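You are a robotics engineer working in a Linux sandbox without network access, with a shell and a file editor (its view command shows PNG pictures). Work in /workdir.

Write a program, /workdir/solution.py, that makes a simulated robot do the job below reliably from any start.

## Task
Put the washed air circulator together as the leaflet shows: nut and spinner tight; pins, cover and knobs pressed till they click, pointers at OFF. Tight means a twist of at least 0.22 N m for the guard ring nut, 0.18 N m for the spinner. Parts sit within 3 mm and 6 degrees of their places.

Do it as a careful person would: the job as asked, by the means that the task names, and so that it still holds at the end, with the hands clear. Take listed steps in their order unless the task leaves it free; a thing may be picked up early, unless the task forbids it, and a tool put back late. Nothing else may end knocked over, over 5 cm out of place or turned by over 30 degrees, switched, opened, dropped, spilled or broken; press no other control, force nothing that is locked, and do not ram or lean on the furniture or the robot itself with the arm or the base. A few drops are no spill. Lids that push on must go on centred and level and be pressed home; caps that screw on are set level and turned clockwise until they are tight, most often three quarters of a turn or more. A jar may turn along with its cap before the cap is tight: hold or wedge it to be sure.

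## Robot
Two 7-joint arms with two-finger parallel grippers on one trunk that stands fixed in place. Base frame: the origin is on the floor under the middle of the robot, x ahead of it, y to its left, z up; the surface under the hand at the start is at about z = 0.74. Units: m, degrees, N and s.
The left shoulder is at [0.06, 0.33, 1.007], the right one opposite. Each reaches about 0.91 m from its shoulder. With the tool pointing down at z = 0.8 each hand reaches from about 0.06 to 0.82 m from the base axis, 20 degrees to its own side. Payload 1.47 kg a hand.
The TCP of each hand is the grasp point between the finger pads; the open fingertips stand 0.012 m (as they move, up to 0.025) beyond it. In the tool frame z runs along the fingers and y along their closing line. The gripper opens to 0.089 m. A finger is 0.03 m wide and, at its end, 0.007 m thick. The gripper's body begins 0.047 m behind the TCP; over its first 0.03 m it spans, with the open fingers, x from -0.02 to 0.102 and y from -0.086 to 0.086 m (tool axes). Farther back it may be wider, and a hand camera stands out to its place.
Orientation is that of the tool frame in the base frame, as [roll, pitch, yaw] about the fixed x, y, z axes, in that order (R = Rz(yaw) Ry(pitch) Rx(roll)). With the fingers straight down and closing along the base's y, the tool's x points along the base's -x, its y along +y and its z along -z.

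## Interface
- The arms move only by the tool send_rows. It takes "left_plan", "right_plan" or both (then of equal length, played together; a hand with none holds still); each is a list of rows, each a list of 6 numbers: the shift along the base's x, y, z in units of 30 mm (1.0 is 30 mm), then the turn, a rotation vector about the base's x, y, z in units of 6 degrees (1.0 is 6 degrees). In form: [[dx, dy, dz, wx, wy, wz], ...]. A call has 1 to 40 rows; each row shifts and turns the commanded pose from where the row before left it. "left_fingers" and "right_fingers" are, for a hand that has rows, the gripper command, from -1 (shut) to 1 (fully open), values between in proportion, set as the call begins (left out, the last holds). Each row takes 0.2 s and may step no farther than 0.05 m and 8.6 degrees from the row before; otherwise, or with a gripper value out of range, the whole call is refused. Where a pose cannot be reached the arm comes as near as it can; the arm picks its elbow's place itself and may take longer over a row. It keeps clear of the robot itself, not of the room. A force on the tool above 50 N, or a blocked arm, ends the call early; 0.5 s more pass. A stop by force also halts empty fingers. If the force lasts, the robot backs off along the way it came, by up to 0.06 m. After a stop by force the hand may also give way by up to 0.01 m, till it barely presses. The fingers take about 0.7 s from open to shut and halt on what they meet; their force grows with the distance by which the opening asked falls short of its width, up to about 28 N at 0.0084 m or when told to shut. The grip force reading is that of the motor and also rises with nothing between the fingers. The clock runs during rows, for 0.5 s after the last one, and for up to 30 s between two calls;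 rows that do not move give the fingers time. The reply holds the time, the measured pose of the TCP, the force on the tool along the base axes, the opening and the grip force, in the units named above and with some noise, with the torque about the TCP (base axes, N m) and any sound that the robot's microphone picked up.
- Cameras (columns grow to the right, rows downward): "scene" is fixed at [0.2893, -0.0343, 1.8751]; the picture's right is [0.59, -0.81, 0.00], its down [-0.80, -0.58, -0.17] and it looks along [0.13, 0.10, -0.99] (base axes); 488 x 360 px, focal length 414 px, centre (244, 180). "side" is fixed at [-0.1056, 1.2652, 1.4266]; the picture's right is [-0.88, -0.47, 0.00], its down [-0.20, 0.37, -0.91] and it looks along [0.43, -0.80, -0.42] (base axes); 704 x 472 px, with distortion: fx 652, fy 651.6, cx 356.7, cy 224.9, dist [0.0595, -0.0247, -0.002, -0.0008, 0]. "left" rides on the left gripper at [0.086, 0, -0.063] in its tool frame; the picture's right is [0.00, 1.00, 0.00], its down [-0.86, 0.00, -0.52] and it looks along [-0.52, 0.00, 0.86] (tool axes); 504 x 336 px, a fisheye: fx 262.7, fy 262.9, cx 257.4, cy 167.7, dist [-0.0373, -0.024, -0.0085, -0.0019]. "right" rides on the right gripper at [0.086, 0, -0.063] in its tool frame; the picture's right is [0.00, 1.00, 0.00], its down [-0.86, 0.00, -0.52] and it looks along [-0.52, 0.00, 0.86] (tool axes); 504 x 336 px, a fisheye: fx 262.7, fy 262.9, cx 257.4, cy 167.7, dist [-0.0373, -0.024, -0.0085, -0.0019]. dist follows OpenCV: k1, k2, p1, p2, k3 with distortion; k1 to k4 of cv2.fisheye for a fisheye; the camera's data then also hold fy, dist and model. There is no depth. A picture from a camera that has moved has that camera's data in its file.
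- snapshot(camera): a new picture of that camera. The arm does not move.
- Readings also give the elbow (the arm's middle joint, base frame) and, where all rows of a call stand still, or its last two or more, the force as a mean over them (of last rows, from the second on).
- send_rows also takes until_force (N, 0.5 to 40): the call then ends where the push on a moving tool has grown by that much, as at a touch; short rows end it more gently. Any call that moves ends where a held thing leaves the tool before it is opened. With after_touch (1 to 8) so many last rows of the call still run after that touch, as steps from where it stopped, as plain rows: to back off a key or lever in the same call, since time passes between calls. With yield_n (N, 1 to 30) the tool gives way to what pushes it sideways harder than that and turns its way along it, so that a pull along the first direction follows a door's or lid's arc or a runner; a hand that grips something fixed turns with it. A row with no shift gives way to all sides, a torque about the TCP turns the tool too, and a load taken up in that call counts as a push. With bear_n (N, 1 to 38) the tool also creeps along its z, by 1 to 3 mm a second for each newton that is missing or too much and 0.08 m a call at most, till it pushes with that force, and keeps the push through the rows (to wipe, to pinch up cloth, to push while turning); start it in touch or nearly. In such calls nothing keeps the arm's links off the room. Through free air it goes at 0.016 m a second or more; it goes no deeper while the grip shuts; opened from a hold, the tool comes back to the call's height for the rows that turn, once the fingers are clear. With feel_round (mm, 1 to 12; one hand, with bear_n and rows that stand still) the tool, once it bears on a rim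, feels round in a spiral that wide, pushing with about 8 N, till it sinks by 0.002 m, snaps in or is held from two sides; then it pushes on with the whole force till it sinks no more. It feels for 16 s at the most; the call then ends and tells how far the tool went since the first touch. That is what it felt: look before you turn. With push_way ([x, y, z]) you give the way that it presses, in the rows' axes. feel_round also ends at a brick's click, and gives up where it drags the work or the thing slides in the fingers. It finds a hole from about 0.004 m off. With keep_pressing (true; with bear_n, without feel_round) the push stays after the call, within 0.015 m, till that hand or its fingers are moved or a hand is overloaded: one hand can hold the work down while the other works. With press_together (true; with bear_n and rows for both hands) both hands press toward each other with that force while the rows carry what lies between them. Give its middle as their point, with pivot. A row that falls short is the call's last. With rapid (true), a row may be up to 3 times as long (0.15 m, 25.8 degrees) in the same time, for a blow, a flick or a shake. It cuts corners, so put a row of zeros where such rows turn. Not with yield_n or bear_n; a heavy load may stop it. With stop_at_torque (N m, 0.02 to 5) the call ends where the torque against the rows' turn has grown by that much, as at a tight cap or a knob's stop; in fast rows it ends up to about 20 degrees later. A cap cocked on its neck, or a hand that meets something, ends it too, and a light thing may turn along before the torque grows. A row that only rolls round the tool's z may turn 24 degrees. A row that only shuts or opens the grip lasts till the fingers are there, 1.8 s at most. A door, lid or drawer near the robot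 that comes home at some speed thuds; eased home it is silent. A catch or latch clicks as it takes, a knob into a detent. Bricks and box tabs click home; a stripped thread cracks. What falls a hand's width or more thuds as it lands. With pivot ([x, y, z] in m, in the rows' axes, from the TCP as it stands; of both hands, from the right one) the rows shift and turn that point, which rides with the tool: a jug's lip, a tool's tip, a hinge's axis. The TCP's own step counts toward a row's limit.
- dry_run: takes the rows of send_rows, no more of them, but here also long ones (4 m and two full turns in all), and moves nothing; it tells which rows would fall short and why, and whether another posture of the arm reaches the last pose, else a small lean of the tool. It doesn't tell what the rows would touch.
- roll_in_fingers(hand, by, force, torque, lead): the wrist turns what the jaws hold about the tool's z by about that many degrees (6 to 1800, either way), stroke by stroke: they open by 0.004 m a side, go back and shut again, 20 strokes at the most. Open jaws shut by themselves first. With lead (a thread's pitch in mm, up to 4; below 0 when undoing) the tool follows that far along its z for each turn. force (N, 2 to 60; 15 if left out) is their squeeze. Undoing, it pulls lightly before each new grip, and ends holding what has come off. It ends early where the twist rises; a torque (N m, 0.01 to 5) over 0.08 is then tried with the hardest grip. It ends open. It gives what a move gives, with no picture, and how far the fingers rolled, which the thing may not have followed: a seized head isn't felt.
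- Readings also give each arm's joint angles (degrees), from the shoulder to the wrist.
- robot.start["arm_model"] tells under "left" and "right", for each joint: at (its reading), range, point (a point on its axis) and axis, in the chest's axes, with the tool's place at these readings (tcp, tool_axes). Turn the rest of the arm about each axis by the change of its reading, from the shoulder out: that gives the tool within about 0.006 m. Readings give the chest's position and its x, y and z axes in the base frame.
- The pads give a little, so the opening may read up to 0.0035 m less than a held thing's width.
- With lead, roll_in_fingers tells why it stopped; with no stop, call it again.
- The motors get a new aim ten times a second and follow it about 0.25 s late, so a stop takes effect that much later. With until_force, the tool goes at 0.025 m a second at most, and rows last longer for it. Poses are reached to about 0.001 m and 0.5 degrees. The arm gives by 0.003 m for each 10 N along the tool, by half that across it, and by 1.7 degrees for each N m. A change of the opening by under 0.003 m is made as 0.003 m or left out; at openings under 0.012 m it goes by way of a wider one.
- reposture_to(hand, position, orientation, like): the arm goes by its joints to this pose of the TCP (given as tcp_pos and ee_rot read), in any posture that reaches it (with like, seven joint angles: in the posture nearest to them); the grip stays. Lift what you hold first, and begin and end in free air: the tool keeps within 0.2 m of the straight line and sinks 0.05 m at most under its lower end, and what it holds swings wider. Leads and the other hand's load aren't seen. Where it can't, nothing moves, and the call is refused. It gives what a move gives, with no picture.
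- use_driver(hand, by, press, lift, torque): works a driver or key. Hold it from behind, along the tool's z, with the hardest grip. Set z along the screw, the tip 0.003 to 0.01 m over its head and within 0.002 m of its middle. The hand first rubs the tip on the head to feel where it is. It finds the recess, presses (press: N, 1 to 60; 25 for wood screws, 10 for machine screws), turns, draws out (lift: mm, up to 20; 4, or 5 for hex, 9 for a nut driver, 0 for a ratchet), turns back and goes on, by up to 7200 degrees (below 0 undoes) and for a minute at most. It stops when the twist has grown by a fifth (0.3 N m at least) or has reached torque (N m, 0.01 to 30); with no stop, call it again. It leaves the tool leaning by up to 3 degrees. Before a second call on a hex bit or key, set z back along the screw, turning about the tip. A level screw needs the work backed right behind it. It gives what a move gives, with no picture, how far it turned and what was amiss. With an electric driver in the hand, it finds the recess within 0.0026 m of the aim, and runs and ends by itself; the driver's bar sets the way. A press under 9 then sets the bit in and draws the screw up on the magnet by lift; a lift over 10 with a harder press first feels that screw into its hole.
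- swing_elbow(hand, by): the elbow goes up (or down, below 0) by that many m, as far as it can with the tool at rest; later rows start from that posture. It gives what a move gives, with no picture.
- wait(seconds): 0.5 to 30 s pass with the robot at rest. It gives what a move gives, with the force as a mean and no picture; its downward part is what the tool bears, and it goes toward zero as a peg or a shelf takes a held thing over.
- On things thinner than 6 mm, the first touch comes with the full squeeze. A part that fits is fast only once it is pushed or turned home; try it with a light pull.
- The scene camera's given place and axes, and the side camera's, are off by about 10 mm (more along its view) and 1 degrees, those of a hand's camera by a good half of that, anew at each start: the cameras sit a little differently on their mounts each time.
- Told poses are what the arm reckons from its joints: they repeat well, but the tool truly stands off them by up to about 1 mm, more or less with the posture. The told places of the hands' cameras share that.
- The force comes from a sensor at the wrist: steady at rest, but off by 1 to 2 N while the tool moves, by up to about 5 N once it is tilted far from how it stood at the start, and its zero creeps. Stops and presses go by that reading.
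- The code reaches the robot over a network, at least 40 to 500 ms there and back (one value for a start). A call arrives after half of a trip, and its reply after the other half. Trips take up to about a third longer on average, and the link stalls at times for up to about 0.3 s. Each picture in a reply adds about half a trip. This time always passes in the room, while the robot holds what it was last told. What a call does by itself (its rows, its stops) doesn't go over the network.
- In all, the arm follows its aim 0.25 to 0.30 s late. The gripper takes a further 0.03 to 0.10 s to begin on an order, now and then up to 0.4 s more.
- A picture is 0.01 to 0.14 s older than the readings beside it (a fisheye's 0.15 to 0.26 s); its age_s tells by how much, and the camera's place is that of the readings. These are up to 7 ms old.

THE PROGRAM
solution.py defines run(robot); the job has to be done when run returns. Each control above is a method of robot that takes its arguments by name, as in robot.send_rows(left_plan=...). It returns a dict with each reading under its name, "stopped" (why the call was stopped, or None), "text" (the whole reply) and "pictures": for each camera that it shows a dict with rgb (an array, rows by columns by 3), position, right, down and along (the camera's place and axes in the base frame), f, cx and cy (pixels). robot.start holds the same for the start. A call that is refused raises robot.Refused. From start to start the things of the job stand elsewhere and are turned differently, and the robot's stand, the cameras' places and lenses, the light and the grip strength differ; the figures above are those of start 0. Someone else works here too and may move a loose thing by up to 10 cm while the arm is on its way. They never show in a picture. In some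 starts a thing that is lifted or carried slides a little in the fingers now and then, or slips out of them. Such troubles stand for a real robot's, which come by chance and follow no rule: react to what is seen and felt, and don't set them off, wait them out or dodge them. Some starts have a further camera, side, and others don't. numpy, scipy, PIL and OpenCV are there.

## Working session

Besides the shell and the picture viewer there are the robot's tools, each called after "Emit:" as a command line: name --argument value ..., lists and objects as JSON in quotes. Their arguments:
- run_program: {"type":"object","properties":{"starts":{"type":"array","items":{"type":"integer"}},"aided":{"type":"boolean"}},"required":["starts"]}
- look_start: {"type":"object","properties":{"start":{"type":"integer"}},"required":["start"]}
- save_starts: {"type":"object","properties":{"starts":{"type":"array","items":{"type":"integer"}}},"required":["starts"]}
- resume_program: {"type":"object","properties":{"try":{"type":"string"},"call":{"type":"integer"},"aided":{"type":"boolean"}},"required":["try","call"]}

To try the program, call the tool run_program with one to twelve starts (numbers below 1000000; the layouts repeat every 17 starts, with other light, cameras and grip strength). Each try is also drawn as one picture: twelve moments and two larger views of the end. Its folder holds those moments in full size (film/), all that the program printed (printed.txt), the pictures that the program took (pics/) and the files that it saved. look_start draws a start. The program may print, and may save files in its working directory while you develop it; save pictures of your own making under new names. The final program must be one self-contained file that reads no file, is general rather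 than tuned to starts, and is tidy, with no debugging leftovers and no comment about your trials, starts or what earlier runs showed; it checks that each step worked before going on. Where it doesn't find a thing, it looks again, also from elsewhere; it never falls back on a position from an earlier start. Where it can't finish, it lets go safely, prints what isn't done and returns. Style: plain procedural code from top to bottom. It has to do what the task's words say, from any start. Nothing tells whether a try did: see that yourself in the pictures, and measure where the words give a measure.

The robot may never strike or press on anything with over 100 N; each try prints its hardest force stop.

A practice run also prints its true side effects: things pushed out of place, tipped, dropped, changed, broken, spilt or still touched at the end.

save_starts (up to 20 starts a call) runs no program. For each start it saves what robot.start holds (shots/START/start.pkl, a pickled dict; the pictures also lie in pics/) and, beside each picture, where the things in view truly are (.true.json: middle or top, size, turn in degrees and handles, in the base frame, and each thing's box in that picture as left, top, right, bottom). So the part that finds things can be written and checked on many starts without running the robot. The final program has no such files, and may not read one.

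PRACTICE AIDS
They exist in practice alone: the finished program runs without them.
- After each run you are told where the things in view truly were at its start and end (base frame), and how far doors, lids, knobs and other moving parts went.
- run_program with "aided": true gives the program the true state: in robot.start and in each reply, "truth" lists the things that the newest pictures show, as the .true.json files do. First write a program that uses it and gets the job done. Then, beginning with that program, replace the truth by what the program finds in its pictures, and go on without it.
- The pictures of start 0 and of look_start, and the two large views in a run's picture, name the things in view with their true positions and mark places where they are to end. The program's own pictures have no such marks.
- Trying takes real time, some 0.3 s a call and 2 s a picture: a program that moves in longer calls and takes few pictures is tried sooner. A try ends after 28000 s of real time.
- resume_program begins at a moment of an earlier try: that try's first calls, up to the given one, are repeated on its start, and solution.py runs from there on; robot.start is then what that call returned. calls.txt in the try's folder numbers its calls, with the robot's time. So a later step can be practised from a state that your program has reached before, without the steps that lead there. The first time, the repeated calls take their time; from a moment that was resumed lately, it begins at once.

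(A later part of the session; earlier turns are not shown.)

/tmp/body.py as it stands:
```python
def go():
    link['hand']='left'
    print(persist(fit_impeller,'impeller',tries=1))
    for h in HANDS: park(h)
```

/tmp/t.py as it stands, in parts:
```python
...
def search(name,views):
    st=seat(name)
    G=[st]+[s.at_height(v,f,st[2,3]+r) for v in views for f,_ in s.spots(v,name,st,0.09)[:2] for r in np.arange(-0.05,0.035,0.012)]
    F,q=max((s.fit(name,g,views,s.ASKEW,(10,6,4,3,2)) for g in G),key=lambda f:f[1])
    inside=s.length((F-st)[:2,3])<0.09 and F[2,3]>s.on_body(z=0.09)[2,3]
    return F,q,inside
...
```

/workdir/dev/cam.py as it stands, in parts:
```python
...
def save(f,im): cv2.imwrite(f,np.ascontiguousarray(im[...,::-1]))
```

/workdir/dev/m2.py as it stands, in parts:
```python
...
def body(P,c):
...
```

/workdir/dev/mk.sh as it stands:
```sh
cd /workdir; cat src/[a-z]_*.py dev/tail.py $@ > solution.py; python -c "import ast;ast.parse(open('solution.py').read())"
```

Emit:
run_program --starts '[500,501,502,503,504,505,506,507,508,509,510,511]' --aided false

```text
start 500: the program ran to its end; ended at 1987 s after 1224 calls; force stops 0; side effects: none; picture: runs/059_start500/film.png
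truly, at the start (base frame, m): fan body middle [0.588, 0.091, 0.82], turned -90.0 degrees; rear guard middle [0.627, 0.437, 0.764], turned -90.0 degrees; fan impeller middle [0.519, 0.291, 0.757], turned -90.0 degrees; front guard middle [0.624, -0.252, 0.771], turned -90.0 degrees; guard ring nut middle [0.687, -0.079, 0.751], turned -90.0 degrees; spinner middle [0.612, -0.079, 0.753], turned -90.0 degrees; centre cover middle [0.523, -0.098, 0.753], turned -103.0 degrees; locking pin middle [0.442, -0.223, 0.751], turned 81.0 degrees; locking pin middle [0.444, -0.268, 0.751], turned 106.0 degrees; locking pin middle [0.49, -0.294, 0.751], turned 9.0 degrees; control knob middle [0.459, -0.061, 0.752], turned -163.0 degrees; control knob middle [0.469, -0.143, 0.752], turned -90.0 degrees; guard tray middle [0.581, -0.193, 0.75], turned -90.0 degrees; blade tray middle [0.59, 0.375, 0.746], turned -90.0 degrees
truly, at the end (base frame, m): fan body middle [0.589, 0.093, 0.82], turned -93.0 degrees; rear guard middle [0.618, 0.091, 0.86], turned -93.0 degrees; fan impeller middle [0.614, 0.094, 0.877], turned 13.0 degrees; front guard middle [0.605, 0.092, 0.903], turned -93.0 degrees; guard ring nut middle [0.614, 0.092, 0.85], turned -114.0 degrees; spinner middle [0.614, 0.092, 0.899], turned -68.0 degrees; centre cover middle [0.614, 0.091, 0.932], turned -107.0 degrees; locking pin middle [0.659, 0.004, 0.885], turned 36.0 degrees; locking pin middle [0.667, 0.173, 0.885], turned 124.0 degrees; locking pin middle [0.516, 0.095, 0.886], turned 62.0 degrees; control knob middle [0.507, 0.052, 0.775], turned -94.0 degrees; control knob middle [0.512, 0.142, 0.775], turned -92.0 degrees; blade tray middle [0.59, 0.375, 0.746], turned -90.0 degrees
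truly, parts that move: socket bar switch turns from -6 (shut) to 6 (open) degrees: -6 at the start, -6 to -6 on the way, -6 at the end
The air circulator is put together.

start 501: the program ran to its end; ended at 1784 s after 1162 calls; force stops 0; side effects: none; picture: runs/059_start501/film.png
truly, at the start (base frame, m): fan body middle [0.445, 0.14, 0.82], turned -90.0 degrees; rear guard middle [0.477, 0.487, 0.764], turned -90.0 degrees; fan impeller middle [0.369, 0.341, 0.757], turned -90.0 degrees; front guard middle [0.483, -0.203, 0.771], turned -90.0 degrees; guard ring nut middle [0.545, -0.03, 0.751], turned -90.0 degrees; spinner middle [0.431, -0.058, 0.753], turned 79.0 degrees; centre cover middle [0.378, -0.01, 0.753], turned -91.0 degrees; locking pin middle [0.291, -0.131, 0.754], turned -2.0 degrees; locking pin middle [0.346, -0.206, 0.751], turned -115.0 degrees; locking pin middle [0.326, -0.286, 0.751], turned 6.0 degrees; control knob middle [0.297, 0.056, 0.748], turned 74.0 degrees; control knob middle [0.327, -0.095, 0.752], turned -90.0 degrees; fan leaflet middle [0.705, -0.01, 0.873], turned -90.0 degrees; guard tray middle [0.44, -0.145, 0.75], turned -90.0 degrees; blade tray middle [0.44, 0.425, 0.746], turned -90.0 degrees
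truly, at the end (base frame, m): fan body middle [0.445, 0.14, 0.82], turned -90.0 degrees; rear guard middle [0.474, 0.141, 0.86], turned -90.0 degrees; fan impeller middle [0.473, 0.14, 0.877], turned -90.0 degrees; front guard middle [0.46, 0.141, 0.903], turned -90.0 degrees; spinner middle [0.47, 0.14, 0.899], turned 105.0 degrees; centre cover middle [0.469, 0.141, 0.932], turned -33.0 degrees; locking pin middle [0.372, 0.14, 0.886], turned 9.0 degrees; locking pin middle [0.518, 0.226, 0.886], turned 115.0 degrees; locking pin middle [0.519, 0.056, 0.886], turned -175.0 degrees; control knob middle [0.364, 0.185, 0.775], turned -90.0 degrees; control knob middle [0.365, 0.095, 0.775], turned -88.0 degrees; blade tray middle [0.44, 0.425, 0.746], turned -90.0 degrees; guard tray middle [0.439, -0.145, 0.75], turned -90.0 degrees
truly, parts that move: socket bar switch turns from -6 (shut) to 6 (open) degrees: -6 at the start, -6 to -6 on the way, -6 at the end
Setback: the pin is not where it was
The air circulator is put together.

start 502: the program ran to its end; ended at 1711 s after 1162 calls; force stops 0; side effects: none; picture: runs/059_start502/film.png
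truly, at the start (base frame, m): fan body middle [0.695, 0.09, 0.82], turned -90.0 degrees; rear guard middle [0.727, 0.437, 0.764], turned -90.0 degrees; fan impeller middle [0.619, 0.291, 0.757], turned -90.0 degrees; front guard middle [0.733, -0.253, 0.771], turned -90.0 degrees; guard ring nut middle [0.795, -0.08, 0.751], turned -90.0 degrees; spinner middle [0.72, -0.08, 0.753], turned -90.0 degrees; centre cover middle [0.652, -0.116, 0.753], turned -135.0 degrees; locking pin middle [0.57, -0.215, 0.76], turned -90.0 degrees; locking pin middle [0.552, -0.247, 0.751], turned 42.0 degrees; locking pin middle [0.528, -0.361, 0.747], turned -139.0 degrees; control knob middle [0.577, -0.08, 0.752], turned -90.0 degrees; control knob middle [0.577, -0.145, 0.752], turned -90.0 degrees; guard tray middle [0.69, -0.195, 0.75], turned -90.0 degrees
truly, at the end (base frame, m): fan body middle [0.696, 0.09, 0.82], turned -90.0 degrees; rear guard middle [0.725, 0.09, 0.86], turned -90.0 degrees; fan impeller middle [0.724, 0.09, 0.877], turned -105.0 degrees; front guard middle [0.711, 0.091, 0.903], turned -90.0 degrees; guard ring nut middle [0.721, 0.09, 0.85], turned -95.0 degrees; spinner middle [0.721, 0.09, 0.899], turned -79.0 degrees; centre cover middle [0.72, 0.091, 0.932], turned -122.0 degrees; locking pin middle [0.623, 0.09, 0.886], turned -89.0 degrees; locking pin middle [0.769, 0.175, 0.886], turned 71.0 degrees; locking pin middle [0.77, 0.005, 0.886], turned -93.0 degrees; control knob middle [0.616, 0.135, 0.775], turned -90.0 degrees; control knob middle [0.617, 0.045, 0.775], turned -91.0 degrees; blade tray middle [0.69, 0.375, 0.746], turned -90.0 degrees
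truly, parts that move: socket bar switch turns from -6 (shut) to 6 (open) degrees: -6 at the start, -6 to -6 on the way, -6 at the end
The air circulator is put together.

start 503: the program ran to its end; ended at 2438 s after 1289 calls; force stops 0; side effects: none; picture: runs/059_start503/film.png
truly, at the start (base frame, m): fan body middle [0.545, 0.14, 0.82], turned -90.0 degrees; rear guard middle [0.577, 0.487, 0.764], turned -90.0 degrees; fan impeller middle [0.469, 0.341, 0.757], turned -90.0 degrees; front guard middle [0.583, -0.203, 0.771], turned -90.0 degrees; guard ring nut middle [0.645, -0.03, 0.751], turned -90.0 degrees; spinner middle [0.586, -0.073, 0.753], turned -111.0 degrees; centre cover middle [0.518, -0.054, 0.753], turned 60.0 degrees; locking pin middle [0.437, -0.173, 0.751], turned -125.0 degrees; locking pin middle [0.451, -0.206, 0.751], turned -22.0 degrees; locking pin middle [0.387, -0.328, 0.747], turned -3.0 degrees; control knob middle [0.427, -0.03, 0.752], turned -90.0 degrees; control knob middle [0.439, -0.116, 0.752], turned -148.0 degrees; guard tray middle [0.54, -0.145, 0.75], turned -90.0 degrees
truly, at the end (base frame, m): fan body middle [0.544, 0.139, 0.82], turned -91.0 degrees; rear guard middle [0.573, 0.137, 0.86], turned -91.0 degrees; fan impeller middle [0.572, 0.137, 0.877], turned -107.0 degrees; front guard middle [0.559, 0.137, 0.903], turned -91.0 degrees; guard ring nut middle [0.569, 0.138, 0.85], turned -80.0 degrees; spinner middle [0.569, 0.138, 0.899], turned 35.0 degrees; centre cover middle [0.568, 0.137, 0.932], turned 135.0 degrees; locking pin middle [0.619, 0.221, 0.886], turned 54.0 degrees; locking pin middle [0.471, 0.139, 0.885], turned 78.0 degrees; locking pin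 middle [0.616, 0.052, 0.885], turned -34.0 degrees; control knob middle [0.465, 0.185, 0.775], turned -90.0 degrees; control knob middle [0.463, 0.095, 0.775], turned -91.0 degrees; blade tray middle [0.54, 0.425, 0.746], turned -90.0 degrees; guard tray middle [0.539, -0.145, 0.75], turned -90.0 degrees
truly, parts that move: socket bar switch turns from -6 (shut) to 6 (open) degrees: -6 at the start, -6 to -6 on the way, -6 at the end
Setback: the knob is not where it was
Setback: the fingers met something beside the pin
The air circulator is put together.

start 504: the program ran to its end; ended at 2273 s after 1200 calls; force stops 0; side effects: none; picture: runs/059_start504/film.png
truly, at the start (base frame, m): fan body middle [0.645, 0.09, 0.82], turned -90.0 degrees; rear guard middle [0.677, 0.437, 0.764], turned -90.0 degrees; fan impeller middle [0.569, 0.291, 0.757], turned -90.0 degrees; front guard middle [0.683, -0.253, 0.771], turned -90.0 degrees; guard ring nut middle [0.745, -0.08, 0.751], turned -90.0 degrees; spinner middle [0.67, -0.08, 0.753], turned -90.0 degrees; centre cover middle [0.6, -0.102, 0.753], turned -3.0 degrees; locking pin middle [0.551, -0.195, 0.751], turned -159.0 degrees; locking pin middle [0.555, -0.29, 0.751], turned 100.0 degrees; locking pin middle [0.508, -0.326, 0.751], turned -152.0 degrees; control knob middle [0.527, -0.08, 0.752], turned -90.0 degrees; control knob middle [0.533, -0.154, 0.752], turned -36.0 degrees; guard tray middle [0.64, -0.195, 0.75], turned -90.0 degrees
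truly, at the end (base frame, m): fan body middle [0.644, 0.09, 0.82], turned -90.0 degrees; rear guard middle [0.674, 0.09, 0.86], turned -90.0 degrees; fan impeller middle [0.672, 0.089, 0.877], turned -105.0 degrees; front guard middle [0.66, 0.09, 0.903], turned -90.0 degrees; guard ring nut middle [0.669, 0.09, 0.85], turned -93.0 degrees; spinner middle [0.669, 0.09, 0.899], turned -79.0 degrees; centre cover middle [0.669, 0.09, 0.932], turned 29.0 degrees; locking pin middle [0.718, 0.005, 0.886], turned 10.0 degrees; locking pin middle [0.572, 0.091, 0.885], turned 61.0 degrees; locking pin middle [0.719, 0.175, 0.885], turned 66.0 degrees; control knob middle [0.564, 0.135, 0.775], turned -90.0 degrees; control knob middle [0.564, 0.045, 0.775], turned -93.0 degrees; blade tray middle [0.64, 0.375, 0.746], turned -90.0 degrees
truly, parts that move: socket bar switch turns from -6 (shut) to 6 (open) degrees: -6 at the start, -6 to -6 on the way, -6 at the end
The air circulator is put together.

start 505: the program ran to its end; ended at 1643 s after 1070 calls; force stops 0; side effects: none; picture: runs/059_start505/film.png
truly, at the start (base frame, m): fan body middle [0.645, 0.09, 0.82], turned -90.0 degrees; rear guard middle [0.677, 0.437, 0.764], turned -90.0 degrees; fan impeller middle [0.569, 0.291, 0.757], turned -90.0 degrees; front guard middle [0.683, -0.253, 0.771], turned -90.0 degrees; guard ring nut middle [0.745, -0.08, 0.751], turned -90.0 degrees; spinner middle [0.67, -0.08, 0.753], turned -90.0 degrees; centre cover middle [0.598, -0.08, 0.753], turned -90.0 degrees; locking pin middle [0.52, -0.215, 0.76], turned -90.0 degrees; locking pin middle [0.5, -0.255, 0.751], turned 77.0 degrees; locking pin middle [0.516, -0.374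, 0.747], turned 165.0 degrees; control knob middle [0.527, -0.08, 0.752], turned -90.0 degrees; control knob middle [0.527, -0.145, 0.752], turned -90.0 degrees; guard tray middle [0.64, -0.195, 0.75], turned -90.0 degrees; blade tray middle [0.64, 0.375, 0.746], turned -90.0 degrees
truly, at the end (base frame, m): fan body middle [0.646, 0.09, 0.82], turned -91.0 degrees; rear guard middle [0.674, 0.091, 0.86], turned -91.0 degrees; fan impeller middle [0.674, 0.09, 0.877], turned -101.0 degrees; front guard middle [0.661, 0.091, 0.903], turned -91.0 degrees; guard ring nut middle [0.671, 0.09, 0.85], turned -95.0 degrees; spinner middle [0.671, 0.09, 0.899], turned -82.0 degrees; centre cover middle [0.67, 0.091, 0.932], turned -78.0 degrees; locking pin middle [0.572, 0.092, 0.886], turned -46.0 degrees; locking pin middle [0.72, 0.175, 0.886], turned 109.0 degrees; locking pin middle [0.718, 0.005, 0.885], turned 38.0 degrees; control knob middle [0.566, 0.136, 0.775], turned -91.0 degrees; control knob middle [0.565, 0.046, 0.775], turned -91.0 degrees; blade tray middle [0.64, 0.375, 0.746], turned -90.0 degrees
truly, parts that move: socket bar switch turns from -6 (shut) to 6 (open) degrees: -6 at the start, -6 to -6 on the way, -6 at the end
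Setback: the fingers did not close on the front guard
The air circulator is put together.

start 506: the program ran to its end; ended at 1916 s after 1114 calls; force stops 0; side effects: none; picture: runs/059_start506/film.png
truly, at the start (base frame, m): fan body middle [0.645, 0.14, 0.82], turned -90.0 degrees; rear guard middle [0.677, 0.487, 0.764], turned -90.0 degrees; fan impeller middle [0.569, 0.341, 0.757], turned -90.0 degrees; front guard middle [0.683, -0.203, 0.771], turned -90.0 degrees; guard ring nut middle [0.745, -0.03, 0.751], turned -90.0 degrees; spinner middle [0.491, 0.101, 0.749], turned 114.0 degrees; centre cover middle [0.598, -0.03, 0.753], turned -90.0 degrees; locking pin middle [0.52, -0.165, 0.76], turned -90.0 degrees; locking pin middle [0.545, -0.205, 0.751], turned -174.0 degrees; locking pin middle [0.548, -0.269, 0.751], turned 165.0 degrees; control knob middle [0.546, -0.055, 0.752], turned -4.0 degrees; control knob middle [0.527, -0.095, 0.752], turned -90.0 degrees; blade tray middle [0.64, 0.425, 0.746], turned -90.0 degrees; guard tray middle [0.64, -0.145, 0.75], turned -90.0 degrees
truly, at the end (base frame, m): fan body middle [0.643, 0.141, 0.82], turned -90.0 degrees; rear guard middle [0.673, 0.142, 0.86], turned -90.0 degrees; fan impeller middle [0.671, 0.141, 0.877], turned -91.0 degrees; front guard middle [0.659, 0.141, 0.903], turned -90.0 degrees; guard ring nut middle [0.668, 0.141, 0.85], turned -79.0 degrees; spinner middle [0.668, 0.141, 0.899], turned 108.0 degrees; centre cover middle [0.668, 0.141, 0.932], turned -78.0 degrees; locking pin middle [0.571, 0.142, 0.885], turned -61.0 degrees; locking pin middle [0.718, 0.226, 0.885], turned 162.0 degrees; locking pin middle [0.717, 0.057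, 0.886], turned 58.0 degrees; control knob middle [0.563, 0.186, 0.775], turned -90.0 degrees; control knob middle [0.563, 0.096, 0.775], turned -91.0 degrees; blade tray middle [0.64, 0.425, 0.746], turned -90.0 degrees
truly, parts that move: socket bar switch turns from -6 (shut) to 6 (open) degrees: -6 at the start, -6 to -6 on the way, -6 at the end
The air circulator is put together.

start 507: the program ran to its end; ended at 2043 s after 1332 calls; force stops 0; side effects: none; picture: runs/059_start507/film.png
truly, at the start (base frame, m): fan body middle [0.695, 0.09, 0.82], turned -90.0 degrees; rear guard middle [0.727, 0.437, 0.764], turned -90.0 degrees; fan impeller middle [0.619, 0.291, 0.757], turned -90.0 degrees; front guard middle [0.733, -0.253, 0.771], turned -90.0 degrees; guard ring nut middle [0.795, -0.08, 0.751], turned -90.0 degrees; spinner middle [0.736, -0.092, 0.753], turned -4.0 degrees; centre cover middle [0.645, -0.057, 0.753], turned 52.0 degrees; locking pin middle [0.608, -0.222, 0.751], turned -41.0 degrees; locking pin middle [0.604, -0.259, 0.751], turned -62.0 degrees; locking pin middle [0.585, -0.293, 0.751], turned 112.0 degrees; control knob middle [0.549, -0.008, 0.748], turned -15.0 degrees; control knob middle [0.601, -0.163, 0.752], turned 35.0 degrees; guard tray middle [0.69, -0.195, 0.75], turned -90.0 degrees; blade tray middle [0.69, 0.375, 0.746], turned -90.0 degrees
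truly, at the end (base frame, m): fan body middle [0.695, 0.091, 0.82], turned -90.0 degrees; rear guard middle [0.724, 0.09, 0.86], turned -89.0 degrees; fan impeller middle [0.723, 0.09, 0.877], turned -108.0 degrees; front guard middle [0.71, 0.09, 0.903], turned -89.0 degrees; guard ring nut middle [0.72, 0.091, 0.85], turned -107.0 degrees; spinner middle [0.72, 0.091, 0.899], turned 10.0 degrees; centre cover middle [0.719, 0.09, 0.932], turned 124.0 degrees; locking pin middle [0.77, 0.006, 0.886], turned 52.0 degrees; locking pin middle [0.622, 0.089, 0.886], turned 30.0 degrees; locking pin middle [0.768, 0.176, 0.886], turned -122.0 degrees; control knob middle [0.615, 0.045, 0.775], turned -89.0 degrees; control knob middle [0.615, 0.135, 0.775], turned -91.0 degrees; blade tray middle [0.69, 0.375, 0.746], turned -90.0 degrees
truly, parts that move: socket bar switch turns from -6 (shut) to 6 (open) degrees: -6 at the start, -6 to -6 on the way, -6 at the end
Setback: the right arm was stopped on its way: stopped (right hand): the held thing left the tool; the commanded pose is now the measured one
Setback: the pin is not where it was
The air circulator is put together.

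start 508: the program ran to its end; ended at 1785 s after 1184 calls; force stops 0; side effects: none; picture: runs/059_start508/film.png
truly, at the start (base frame, m): fan body middle [0.645, 0.09, 0.82], turned -90.0 degrees; rear guard middle [0.677, 0.437, 0.764], turned -90.0 degrees; fan impeller middle [0.569, 0.291, 0.757], turned -90.0 degrees; front guard middle [0.683, -0.253, 0.771], turned -90.0 degrees; guard ring nut middle [0.745, -0.08, 0.751], turned -90.0 degrees; spinner middle [0.682, -0.103, 0.753], turned -122.0 degrees; centre cover middle [0.598, -0.08, 0.753], turned -90.0 degrees; locking pin middle [0.52, -0.215, 0.76], turned -90.0 degrees; locking pin middle [0.491, -0.266, 0.754], turned -3.0 degrees; locking pin middle [0.501, -0.31, 0.751], turned 76.0 degrees; control knob middle [0.546, -0.086, 0.752], turned 6.0 degrees; control knob middle [0.55, -0.144, 0.752], turned 149.0 degrees; guard tray middle [0.64, -0.195, 0.75], turned -90.0 degrees
truly, at the end (base frame, m): fan body middle [0.644, 0.09, 0.82], turned -90.0 degrees; rear guard middle [0.673, 0.09, 0.86], turned -90.0 degrees; fan impeller middle [0.672, 0.089, 0.877], turned -105.0 degrees; front guard middle [0.66, 0.09, 0.903], turned -90.0 degrees; guard ring nut middle [0.669, 0.09, 0.85], turned -93.0 degrees; spinner middle [0.669, 0.09, 0.899], turned 172.0 degrees; centre cover middle [0.669, 0.09, 0.932], turned -76.0 degrees; locking pin middle [0.571, 0.09, 0.886], turned -30.0 degrees; locking pin middle [0.718, 0.005, 0.885], turned -4.0 degrees; locking pin middle [0.718, 0.174, 0.885], turned 76.0 degrees; control knob middle [0.564, 0.135, 0.775], turned -90.0 degrees; control knob middle [0.564, 0.045, 0.775], turned -91.0 degrees; blade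 tray middle [0.64, 0.375, 0.746], turned -90.0 degrees
truly, parts that move: socket bar switch turns from -6 (shut) to 6 (open) degrees: -6 at the start, -6 to -6 on the way, -6 at the end
The air circulator is put together.

start 509: the program ran to its end; ended at 1657 s after 1103 calls; force stops 0; side effects: none; picture: runs/059_start509/film.png
truly, at the start (base frame, m): fan body middle [0.686, 0.145, 0.82], turned -91.0 degrees; rear guard middle [0.727, 0.487, 0.764], turned -90.0 degrees; fan impeller middle [0.619, 0.341, 0.757], turned -90.0 degrees; front guard middle [0.72, -0.198, 0.771], turned -91.0 degrees; guard ring nut middle [0.784, -0.026, 0.751], turned -91.0 degrees; spinner middle [0.709, -0.025, 0.753], turned -91.0 degrees; centre cover middle [0.637, -0.024, 0.753], turned -91.0 degrees; locking pin middle [0.578, -0.131, 0.751], turned 104.0 degrees; locking pin middle [0.557, -0.203, 0.76], turned -91.0 degrees; locking pin middle [0.593, -0.33, 0.747], turned -23.0 degrees; control knob middle [0.573, 0.008, 0.752], turned -28.0 degrees; control knob middle [0.565, -0.088, 0.752], turned -91.0 degrees; guard tray middle [0.678, -0.14, 0.75], turned -91.0 degrees
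truly, at the end (base frame, m): fan body middle [0.685, 0.148, 0.82], turned -95.0 degrees; rear guard middle [0.715, 0.145, 0.86], turned -95.0 degrees; fan impeller middle [0.713, 0.145, 0.877], turned -110.0 degrees; front guard middle [0.701, 0.146, 0.903], turned -95.0 degrees; guard ring nut middle [0.71, 0.145, 0.85], turned -97.0 degrees; spinner middle [0.71, 0.145, 0.899], turned -114.0 degrees; centre cover middle [0.71, 0.145, 0.932], turned -83.0 degrees; locking pin middle [0.766, 0.225, 0.886], turned 79.0 degrees; locking pin middle [0.613, 0.153, 0.886], turned -64.0 degrees; locking pin middle [0.752, 0.056, 0.885], turned -19.0 degrees; control knob middle [0.61, 0.2, 0.775], turned -97.0 degrees; control knob middle [0.601, 0.11, 0.775], turned -95.0 degrees; blade tray middle [0.69, 0.425, 0.746], turned -90.0 degrees
truly, parts that move: socket bar switch turns from -6 (shut) to 6 (open) degrees: -6 at the start, -6 to -6 on the way, -6 at the end
The air circulator is put together.

start 510: the program ran to its end; ended at 1870 s after 1254 calls; force stops 0; side effects: none; picture: runs/059_start510/film.png
truly, at the start (base frame, m): fan body middle [0.445, 0.14, 0.82], turned -90.0 degrees; rear guard middle [0.477, 0.487, 0.764], turned -90.0 degrees; fan impeller middle [0.369, 0.341, 0.757], turned -90.0 degrees; front guard middle [0.483, -0.203, 0.771], turned -90.0 degrees; guard ring nut middle [0.545, -0.03, 0.751], turned -90.0 degrees; spinner middle [0.463, -0.045, 0.753], turned -95.0 degrees; centre cover middle [0.398, -0.03, 0.753], turned -90.0 degrees; locking pin middle [0.293, -0.158, 0.753], turned 59.0 degrees; locking pin middle [0.322, -0.234, 0.751], turned -13.0 degrees; locking pin middle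 [0.342, -0.276, 0.751], turned -55.0 degrees; control knob middle [0.346, 0.0, 0.752], turned -90.0 degrees; control knob middle [0.312, -0.109, 0.752], turned -136.0 degrees; guard tray middle [0.44, -0.145, 0.75], turned -90.0 degrees; fan leaflet middle [0.705, -0.01, 0.873], turned -90.0 degrees
truly, at the end (base frame, m): fan body middle [0.444, 0.14, 0.82], turned -90.0 degrees; rear guard middle [0.473, 0.141, 0.86], turned -90.0 degrees; fan impeller middle [0.472, 0.14, 0.877], turned -86.0 degrees; front guard middle [0.46, 0.141, 0.903], turned -90.0 degrees; spinner middle [0.469, 0.14, 0.899], turned -135.0 degrees; centre cover middle [0.469, 0.141, 0.932], turned -123.0 degrees; locking pin middle [0.519, 0.225, 0.885], turned 75.0 degrees; locking pin middle [0.518, 0.055, 0.885], turned -175.0 degrees; locking pin middle [0.371, 0.141, 0.886], turned 27.0 degrees; control knob middle [0.364, 0.095, 0.775], turned -91.0 degrees; control knob middle [0.364, 0.185, 0.775], turned -90.0 degrees; blade tray middle [0.44, 0.425, 0.746], turned -90.0 degrees; guard tray middle [0.437, -0.145, 0.75], turned -90.0 degrees
truly, parts that move: socket bar switch turns from -6 (shut) to 6 (open) degrees: -6 at the start, -6 to -6 on the way, -6 at the end
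Setback: the fingers did not close on the pin
The air circulator is put together.

start 511: the program ran to its end; ended at 1619 s after 1082 calls; force stops 0; side effects: none; picture: runs/059_start511/film.png
truly, at the start (base frame, m): fan body middle [0.595, 0.09, 0.82], turned -90.0 degrees; rear guard middle [0.612, 0.436, 0.764], turned -90.0 degrees; fan impeller middle [0.505, 0.29, 0.757], turned -90.0 degrees; front guard middle [0.633, -0.253, 0.771], turned -90.0 degrees; guard ring nut middle [0.695, -0.08, 0.751], turned -90.0 degrees; spinner middle [0.607, -0.1, 0.753], turned 174.0 degrees; centre cover middle [0.538, -0.058, 0.753], turned -173.0 degrees; locking pin middle [0.47, -0.215, 0.76], turned -90.0 degrees; locking pin middle [0.451, -0.287, 0.751], turned -30.0 degrees; locking pin middle [0.501, -0.327, 0.751], turned -71.0 degrees; control knob middle [0.438, 0.007, 0.748], turned -78.0 degrees; control knob middle [0.477, -0.145, 0.752], turned -90.0 degrees; guard tray middle [0.59, -0.195, 0.75], turned -90.0 degrees
truly, at the end (base frame, m): fan body middle [0.592, 0.09, 0.82], turned -90.0 degrees; rear guard middle [0.621, 0.089, 0.86], turned -90.0 degrees; fan impeller middle [0.617, 0.093, 0.877], turned 8.0 degrees; front guard middle [0.608, 0.089, 0.903], turned -90.0 degrees; guard ring nut middle [0.617, 0.09, 0.85], turned -114.0 degrees; spinner middle [0.617, 0.09, 0.899], turned -162.0 degrees; centre cover middle [0.617, 0.089, 0.932], turned -171.0 degrees; locking pin middle [0.519, 0.089, 0.886], turned -120.0 degrees; locking pin middle [0.666, 0.174, 0.886], turned 93.0 degrees; locking pin middle [0.666, 0.004, 0.885], turned 5.0 degrees; control knob middle [0.513, 0.135, 0.775],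 turned -90.0 degrees; control knob middle [0.512, 0.045, 0.775], turned -90.0 degrees; blade tray middle [0.575, 0.374, 0.746], turned -90.0 degrees
truly, parts that move: socket bar switch turns from -6 (shut) to 6 (open) degrees: -6 at the start, -6 to -6 on the way, -6 at the end
The air circulator is put together.
```

```bash
cd /workdir; ls runs/059_start507 runs/059_start507/film; head -c 1500 runs/059_start507/calls.txt; echo; cat dev/res.py | head -50
```

```text
runs/059_start507:
calls.txt
film
film.png
pics
printed.txt
solution.py

runs/059_start507/film:
00_0s.png
01_53s.png
02_122s.png
03_191s.png
04_295s.png
05_459s.png
06_710s.png
07_873s.png
08_1081s.png
09_1331s.png
10_1724s.png
11_2043s.png
1 3.8 s reposture_to
2 9.2 s reposture_to
3 10.3 s send_rows
4 12.0 s reposture_to
5 13.0 s send_rows
6 13.1 s snapshot
7 14.3 s send_rows
8 15.8 s reposture_to
9 16.9 s send_rows
10 17.0 s snapshot
11 18.2 s send_rows
12 20.7 s reposture_to
13 21.9 s send_rows
14 22.0 s snapshot
15 23.4 s send_rows
16 25.6 s reposture_to
17 26.7 s send_rows
18 26.8 s snapshot
19 28.0 s send_rows
20 30.5 s reposture_to
21 31.6 s send_rows
22 31.6 s snapshot
23 32.8 s send_rows
24 34.3 s reposture_to
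25 35.4 s send_rows
26 35.5 s snapshot
27 39.8 s reposture_to
28 40.9 s send_rows
29 41.0 s snapshot
30 47.6 s reposture_to
31 49.5 s send_rows
32 52.8 s reposture_to
33 53.8 s send_rows
34 53.9 s snapshot
35 55.3 s send_rows
36 58.0 s reposture_to
37 59.9 s send_rows
38 60.0 s snapshot
39 62.1 s reposture_to
40 63.2 s send_rows
41 63.3 s snapshot
42 64.7 s send_rows
43 66.7 s reposture_to
44 67.7 s send_rows
45 67.8 s snapshot
46 69.2 s send_rows
47 71.1 s reposture_to
48 72.3 s send_rows
49 72.4 s snapshot
50 73.6 s send_rows
51 75.5 s reposture_to
52 76.8 s send_rows
53 76.9 s snapshot
54 79.2 s send_rows
55 82.1 s reposture_to
56 83.1 s send_rows
57 83.2 s snapshot
58 84.5 s reposture_to
59 85.6 s send_rows
60 85.7 s snapshot
61 93.7 s reposture_to
62 94.8 s send_rows
63 94.9 s snapshot
64 97.0 s reposture_to
65 98.9 s send_rows
66 99.0 s snapshot
67 108.6 s reposture_to
68 109.9 s send_rows
69 110.0 s snapshot
70 114.0 s reposture_to
71 115.1 s send_rows
72 115.2 s snapshot
73 116.7 s send_ro
# python res.py RUN:START SNAPCALL body.py  -> solution.py that restores the state of that snapshot and runs body's go()
import sys,pickle,base64,subprocess
from v import *
P=loadp(sys.argv[1]); p=P[int(sys.argv[2])]; st=s.link['robot'].start
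def plain(x):
    if isinstance(x,np.ndarray): return 'np.array(%r)'%x.tolist()
    if isinstance(x,dict): return '{'+', '.join('%r: %s'%(k,plain(v)) for k,v in x.items())+'}'
    if isinstance(x,(tuple,list)): return '('+''.join(plain(v)+', ' for v in x)+')'
    if isinstance(x,(np.floating,np.integer)): return repr(x.item())
    return repr(x)
state={k:p.get(k) for k in('mount','where','held','fixed','turns','bench','extra')}
state['start']={k:st[k] for k in('chest position','arm_model')}
txt='\nSTATE = '+plain(state)+'\n'+open(sys.argv[3]).read()+'''
def run(robot):
    r=DevRobot(robot); now=robot.start; r.start=dict(now,**STATE['start']); link['robot']=r; note(now); link['bench']=STATE['bench']
    for k in('mount','where','held','fixed','turns'): globals()[k].update(STATE[k])
    for k,v in (STATE['extra'] or {}).items(): globals()[k].update(v)
    for h in HANDS: aim[h]=tool(h)
    try: go()
    except Exception as e:
        dlog(traceback.format_exc()); print(repr(e))
'''
open('/tmp/extra.py','w').write(txt); subprocess.run(['sh','/workdir/dev/mk.sh','/tmp/extra.py'])
```

View /workdir/runs/059_start507/film.png

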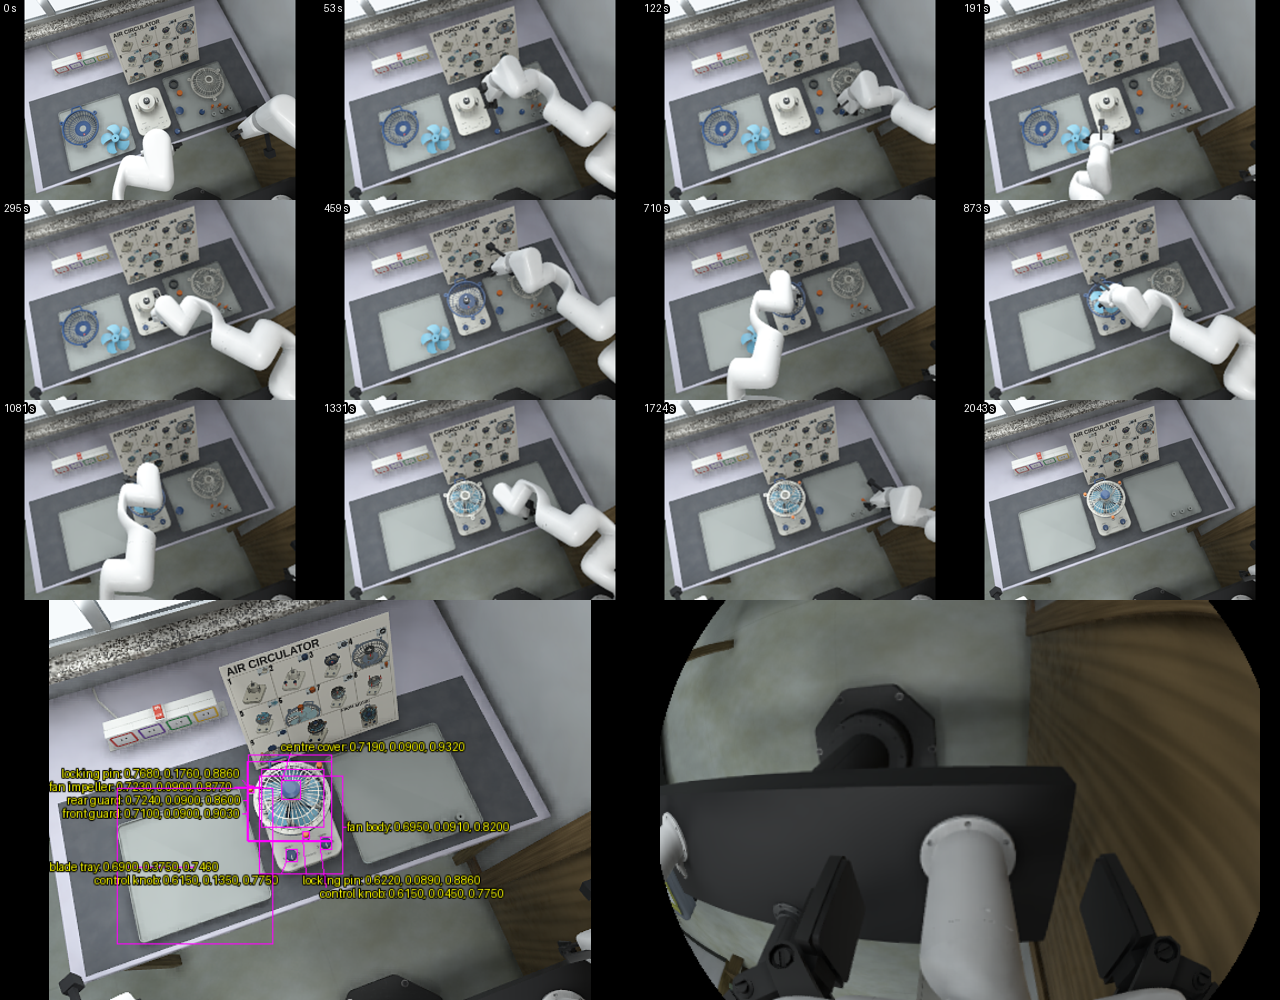

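```bash
cd /workdir; cat runs/059_start507/printed.txt | head; cat > /tmp/chk.py <<'E'
import numpy as np
# body(x,y,yaw); rear; front; spinner; cover; pins; knobs   (true end values as reported by the run)
D={
500:((.589,.093,-93),(.618,.091,-93),(.605,.092,-93),(.614,.092),(.614,.091),[(.659,.004),(.667,.173),(.516,.095)],[(.507,.052,-94),(.512,.142,-92)]),
501:((.445,.14,-90),(.474,.141,-90),(.46,.141,-90),(.47,.14),(.469,.141),[(.372,.14),(.518,.226),(.519,.056)],[(.364,.185,-90),(.365,.095,-88)]),
502:((.696,.09,-90),(.725,.09,-90),(.711,.091,-90),(.721,.09),(.72,.091),[(.623,.09),(.769,.175),(.77,.005)],[(.616,.135,-90),(.617,.045,-91)]),
503:((.544,.139,-91),(.573,.137,-91),(.559,.137,-91),(.569,.138),(.568,.137),[(.619,.221),(.471,.139),(.616,.052)],[(.465,.185,-90),(.463,.095,-91)]),
504:((.644,.09,-90),(.674,.09,-90),(.66,.09,-90),(.669,.09),(.669,.09),[(.718,.005),(.572,.091),(.719,.175)],[(.564,.135,-90),(.564,.045,-93)]),
505:((.646,.09,-91),(.674,.091,-91),(.661,.091,-91),(.671,.09),(.67,.091),[(.572,.092),(.72,.175),(.718,.005)],[(.566,.136,-91),(.565,.046,-91)]),
506:((.643,.141,-90),(.673,.142,-90),(.659,.141,-90),(.668,.141),(.668,.141),[(.571,.142),(.718,.226),(.717,.057)],[(.563,.186,-90),(.563,.096,-91)]),
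507:((.695,.091,-90),(.724,.09,-89),(.71,.09,-89),(.72,.091),(.719,.09),[(.77,.006),(.622,.089),(.768,.176)],[(.615,.045,-89),(.615,.135,-91)]),
508:((.644,.09,-90),(.673,.09,-90),(.66,.09,-90),(.669,.09),(.669,.09),[(.571,.09),(.718,.005),(.718,.174)],[(.564,.135,-90),(.564,.045,-91)]),
509:((.685,.148,-95),(.715,.145,-95),(.701,.146,-95),(.71,.145),(.71,.145),[(.766,.225),(.613,.153),(.752,.056)],[(.61,.2,-97),(.601,.11,-95)]),
510:((.444,.14,-90),(.473,.141,-90),(.46,.141,-90),(.469,.14),(.469,.141),[(.519,.225),(.518,.055),(.371,.141)],[(.364,.095,-91),(.364,.185,-90)]),
511:((.592,.09,-90),(.621,.089,-90),(.608,.089,-90),(.617,.09),(.617,.089),[(.519,.089),(.666,.174),(.666,.004)],[(.513,.135,-90),(.512,.045,-90)])}
L=np.array([(-.098,0),(.049,-.0849),(.049,.0849)]);S=np.array([(-.105,.045),(-.105,-.045)])
for s,(b,r,f,sp,c,P,K) in D.items():
    a=np.radians(b[2]+90);R=np.array([[np.cos(a),np.sin(a)],[-np.sin(a),np.cos(a)]])
    loc=lambda p:R@(np.array(p[:2])-b[:2])-(.025,0)
    n=lambda v:np.linalg.norm(v,axis=-1)
    e=[n(loc(r)-(.0043,0)),n(loc(f)+(.009,0)),n(loc(sp)),n(loc(c))]+[n(loc(p)-L).min() for p in P]+[n(loc(k)-S).min() for k in K]
    print(s,'worst offset %.1f mm'%(1000*max(e)),'worst turn',max(abs(x[2]-b[2]) for x in [r,f]+K))
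E
python /tmp/chk.py; ls runs/059_start507/pics | wc -l; ls runs/059_start507/pics | tail -100 | tr '\n' ' '
```

```text
Setback: the right arm was stopped on its way: stopped (right hand): the held thing left the tool; the commanded pose is now the measured one
Setback: the pin is not where it was
The air circulator is put together.
500 worst offset 1.8 mm worst turn 1
501 worst offset 1.5 mm worst turn 2
502 worst offset 1.4 mm worst turn 1
503 worst offset 2.0 mm worst turn 1
504 worst offset 1.4 mm worst turn 3
505 worst offset 2.0 mm worst turn 0
506 worst offset 1.4 mm worst turn 1
507 worst offset 2.0 mm worst turn 1
508 worst offset 0.9 mm worst turn 1
509 worst offset 1.5 mm worst turn 2
510 worst offset 1.0 mm worst turn 1
511 worst offset 1.1 mm worst turn 0
316
489_left.json 489_left.png 492_left.json 492_left.png 495_left.json 495_left.png 499_left.json 499_left.png 509_left.json 509_left.png 514_left.json 514_left.png 547_right.json 547_right.png 550_right.json 550_right.png 553_right.json 553_right.png 557_right.json 557_right.png 561_right.json 561_right.png 572_right.json 572_right.png 577_right.json 577_right.png 586_right.json 586_right.png 624_left.json 624_left.png 627_left.json 627_left.png 735_right.json 735_right.png 738_right.json 738_right.png 741_right.json 741_right.png 745_right.json 745_right.png 749_right.json 749_right.png 758_right.json 758_right.png 763_right.json 763_right.png 781_right.json 781_right.png 785_right.json 785_right.png 788_right.json 788_right.png 791_right.json 791_right.png 794_right.json 794_right.png 797_right.json 797_right.png 800_right.json 800_right.png 838_right.json 838_right.png 842_right.json 842_right.png 845_right.json 845_right.png 850_right.json 850_right.png 860_right.json 860_right.png 866_right.json 866_right.png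 884_right.json 884_right.png 887_right.json 887_right.png 890_right.json 890_right.png 893_right.json 893_right.png 898_right.json 898_right.png 903_right.json 903_right.png 913_right.json 913_right.png 918_right.json 918_right.png 947_right.json 947_right.png 950_right.json 950_right.png 953_right.json 953_right.png 956_right.json 956_right.png 959_right.json 959_right.png 997_right.json 997_right.png 
```

```bash
cd /workdir/runs/059_start507; python - <<'E'
import glob,re
from PIL import Image,ImageDraw
fs=sorted(glob.glob('pics/*.png'),key=lambda f:int(re.search(r'(\d+)_',f).group(1)))
T={int(l.split()[0]):l.split()[1] for l in open('calls.txt') if l[0].isdigit()}
fs=[f for f in fs if int(re.search(r'(\d+)_',f).group(1))>=780]
print(len(fs))
W,H=168,112;C=9
im=Image.new('RGB',(W*C,H*((len(fs)+C-1)//C)))
for i,f in enumerate(fs):
    p=Image.open(f).convert('RGB').resize((W,H));ImageDraw.Draw(p).text((2,2),f[5:-4],fill=(255,255,0));im.paste(p,(i%C*W,i//C*H))
im.save('/tmp/sheet507.png')
E
```

```text
78
```

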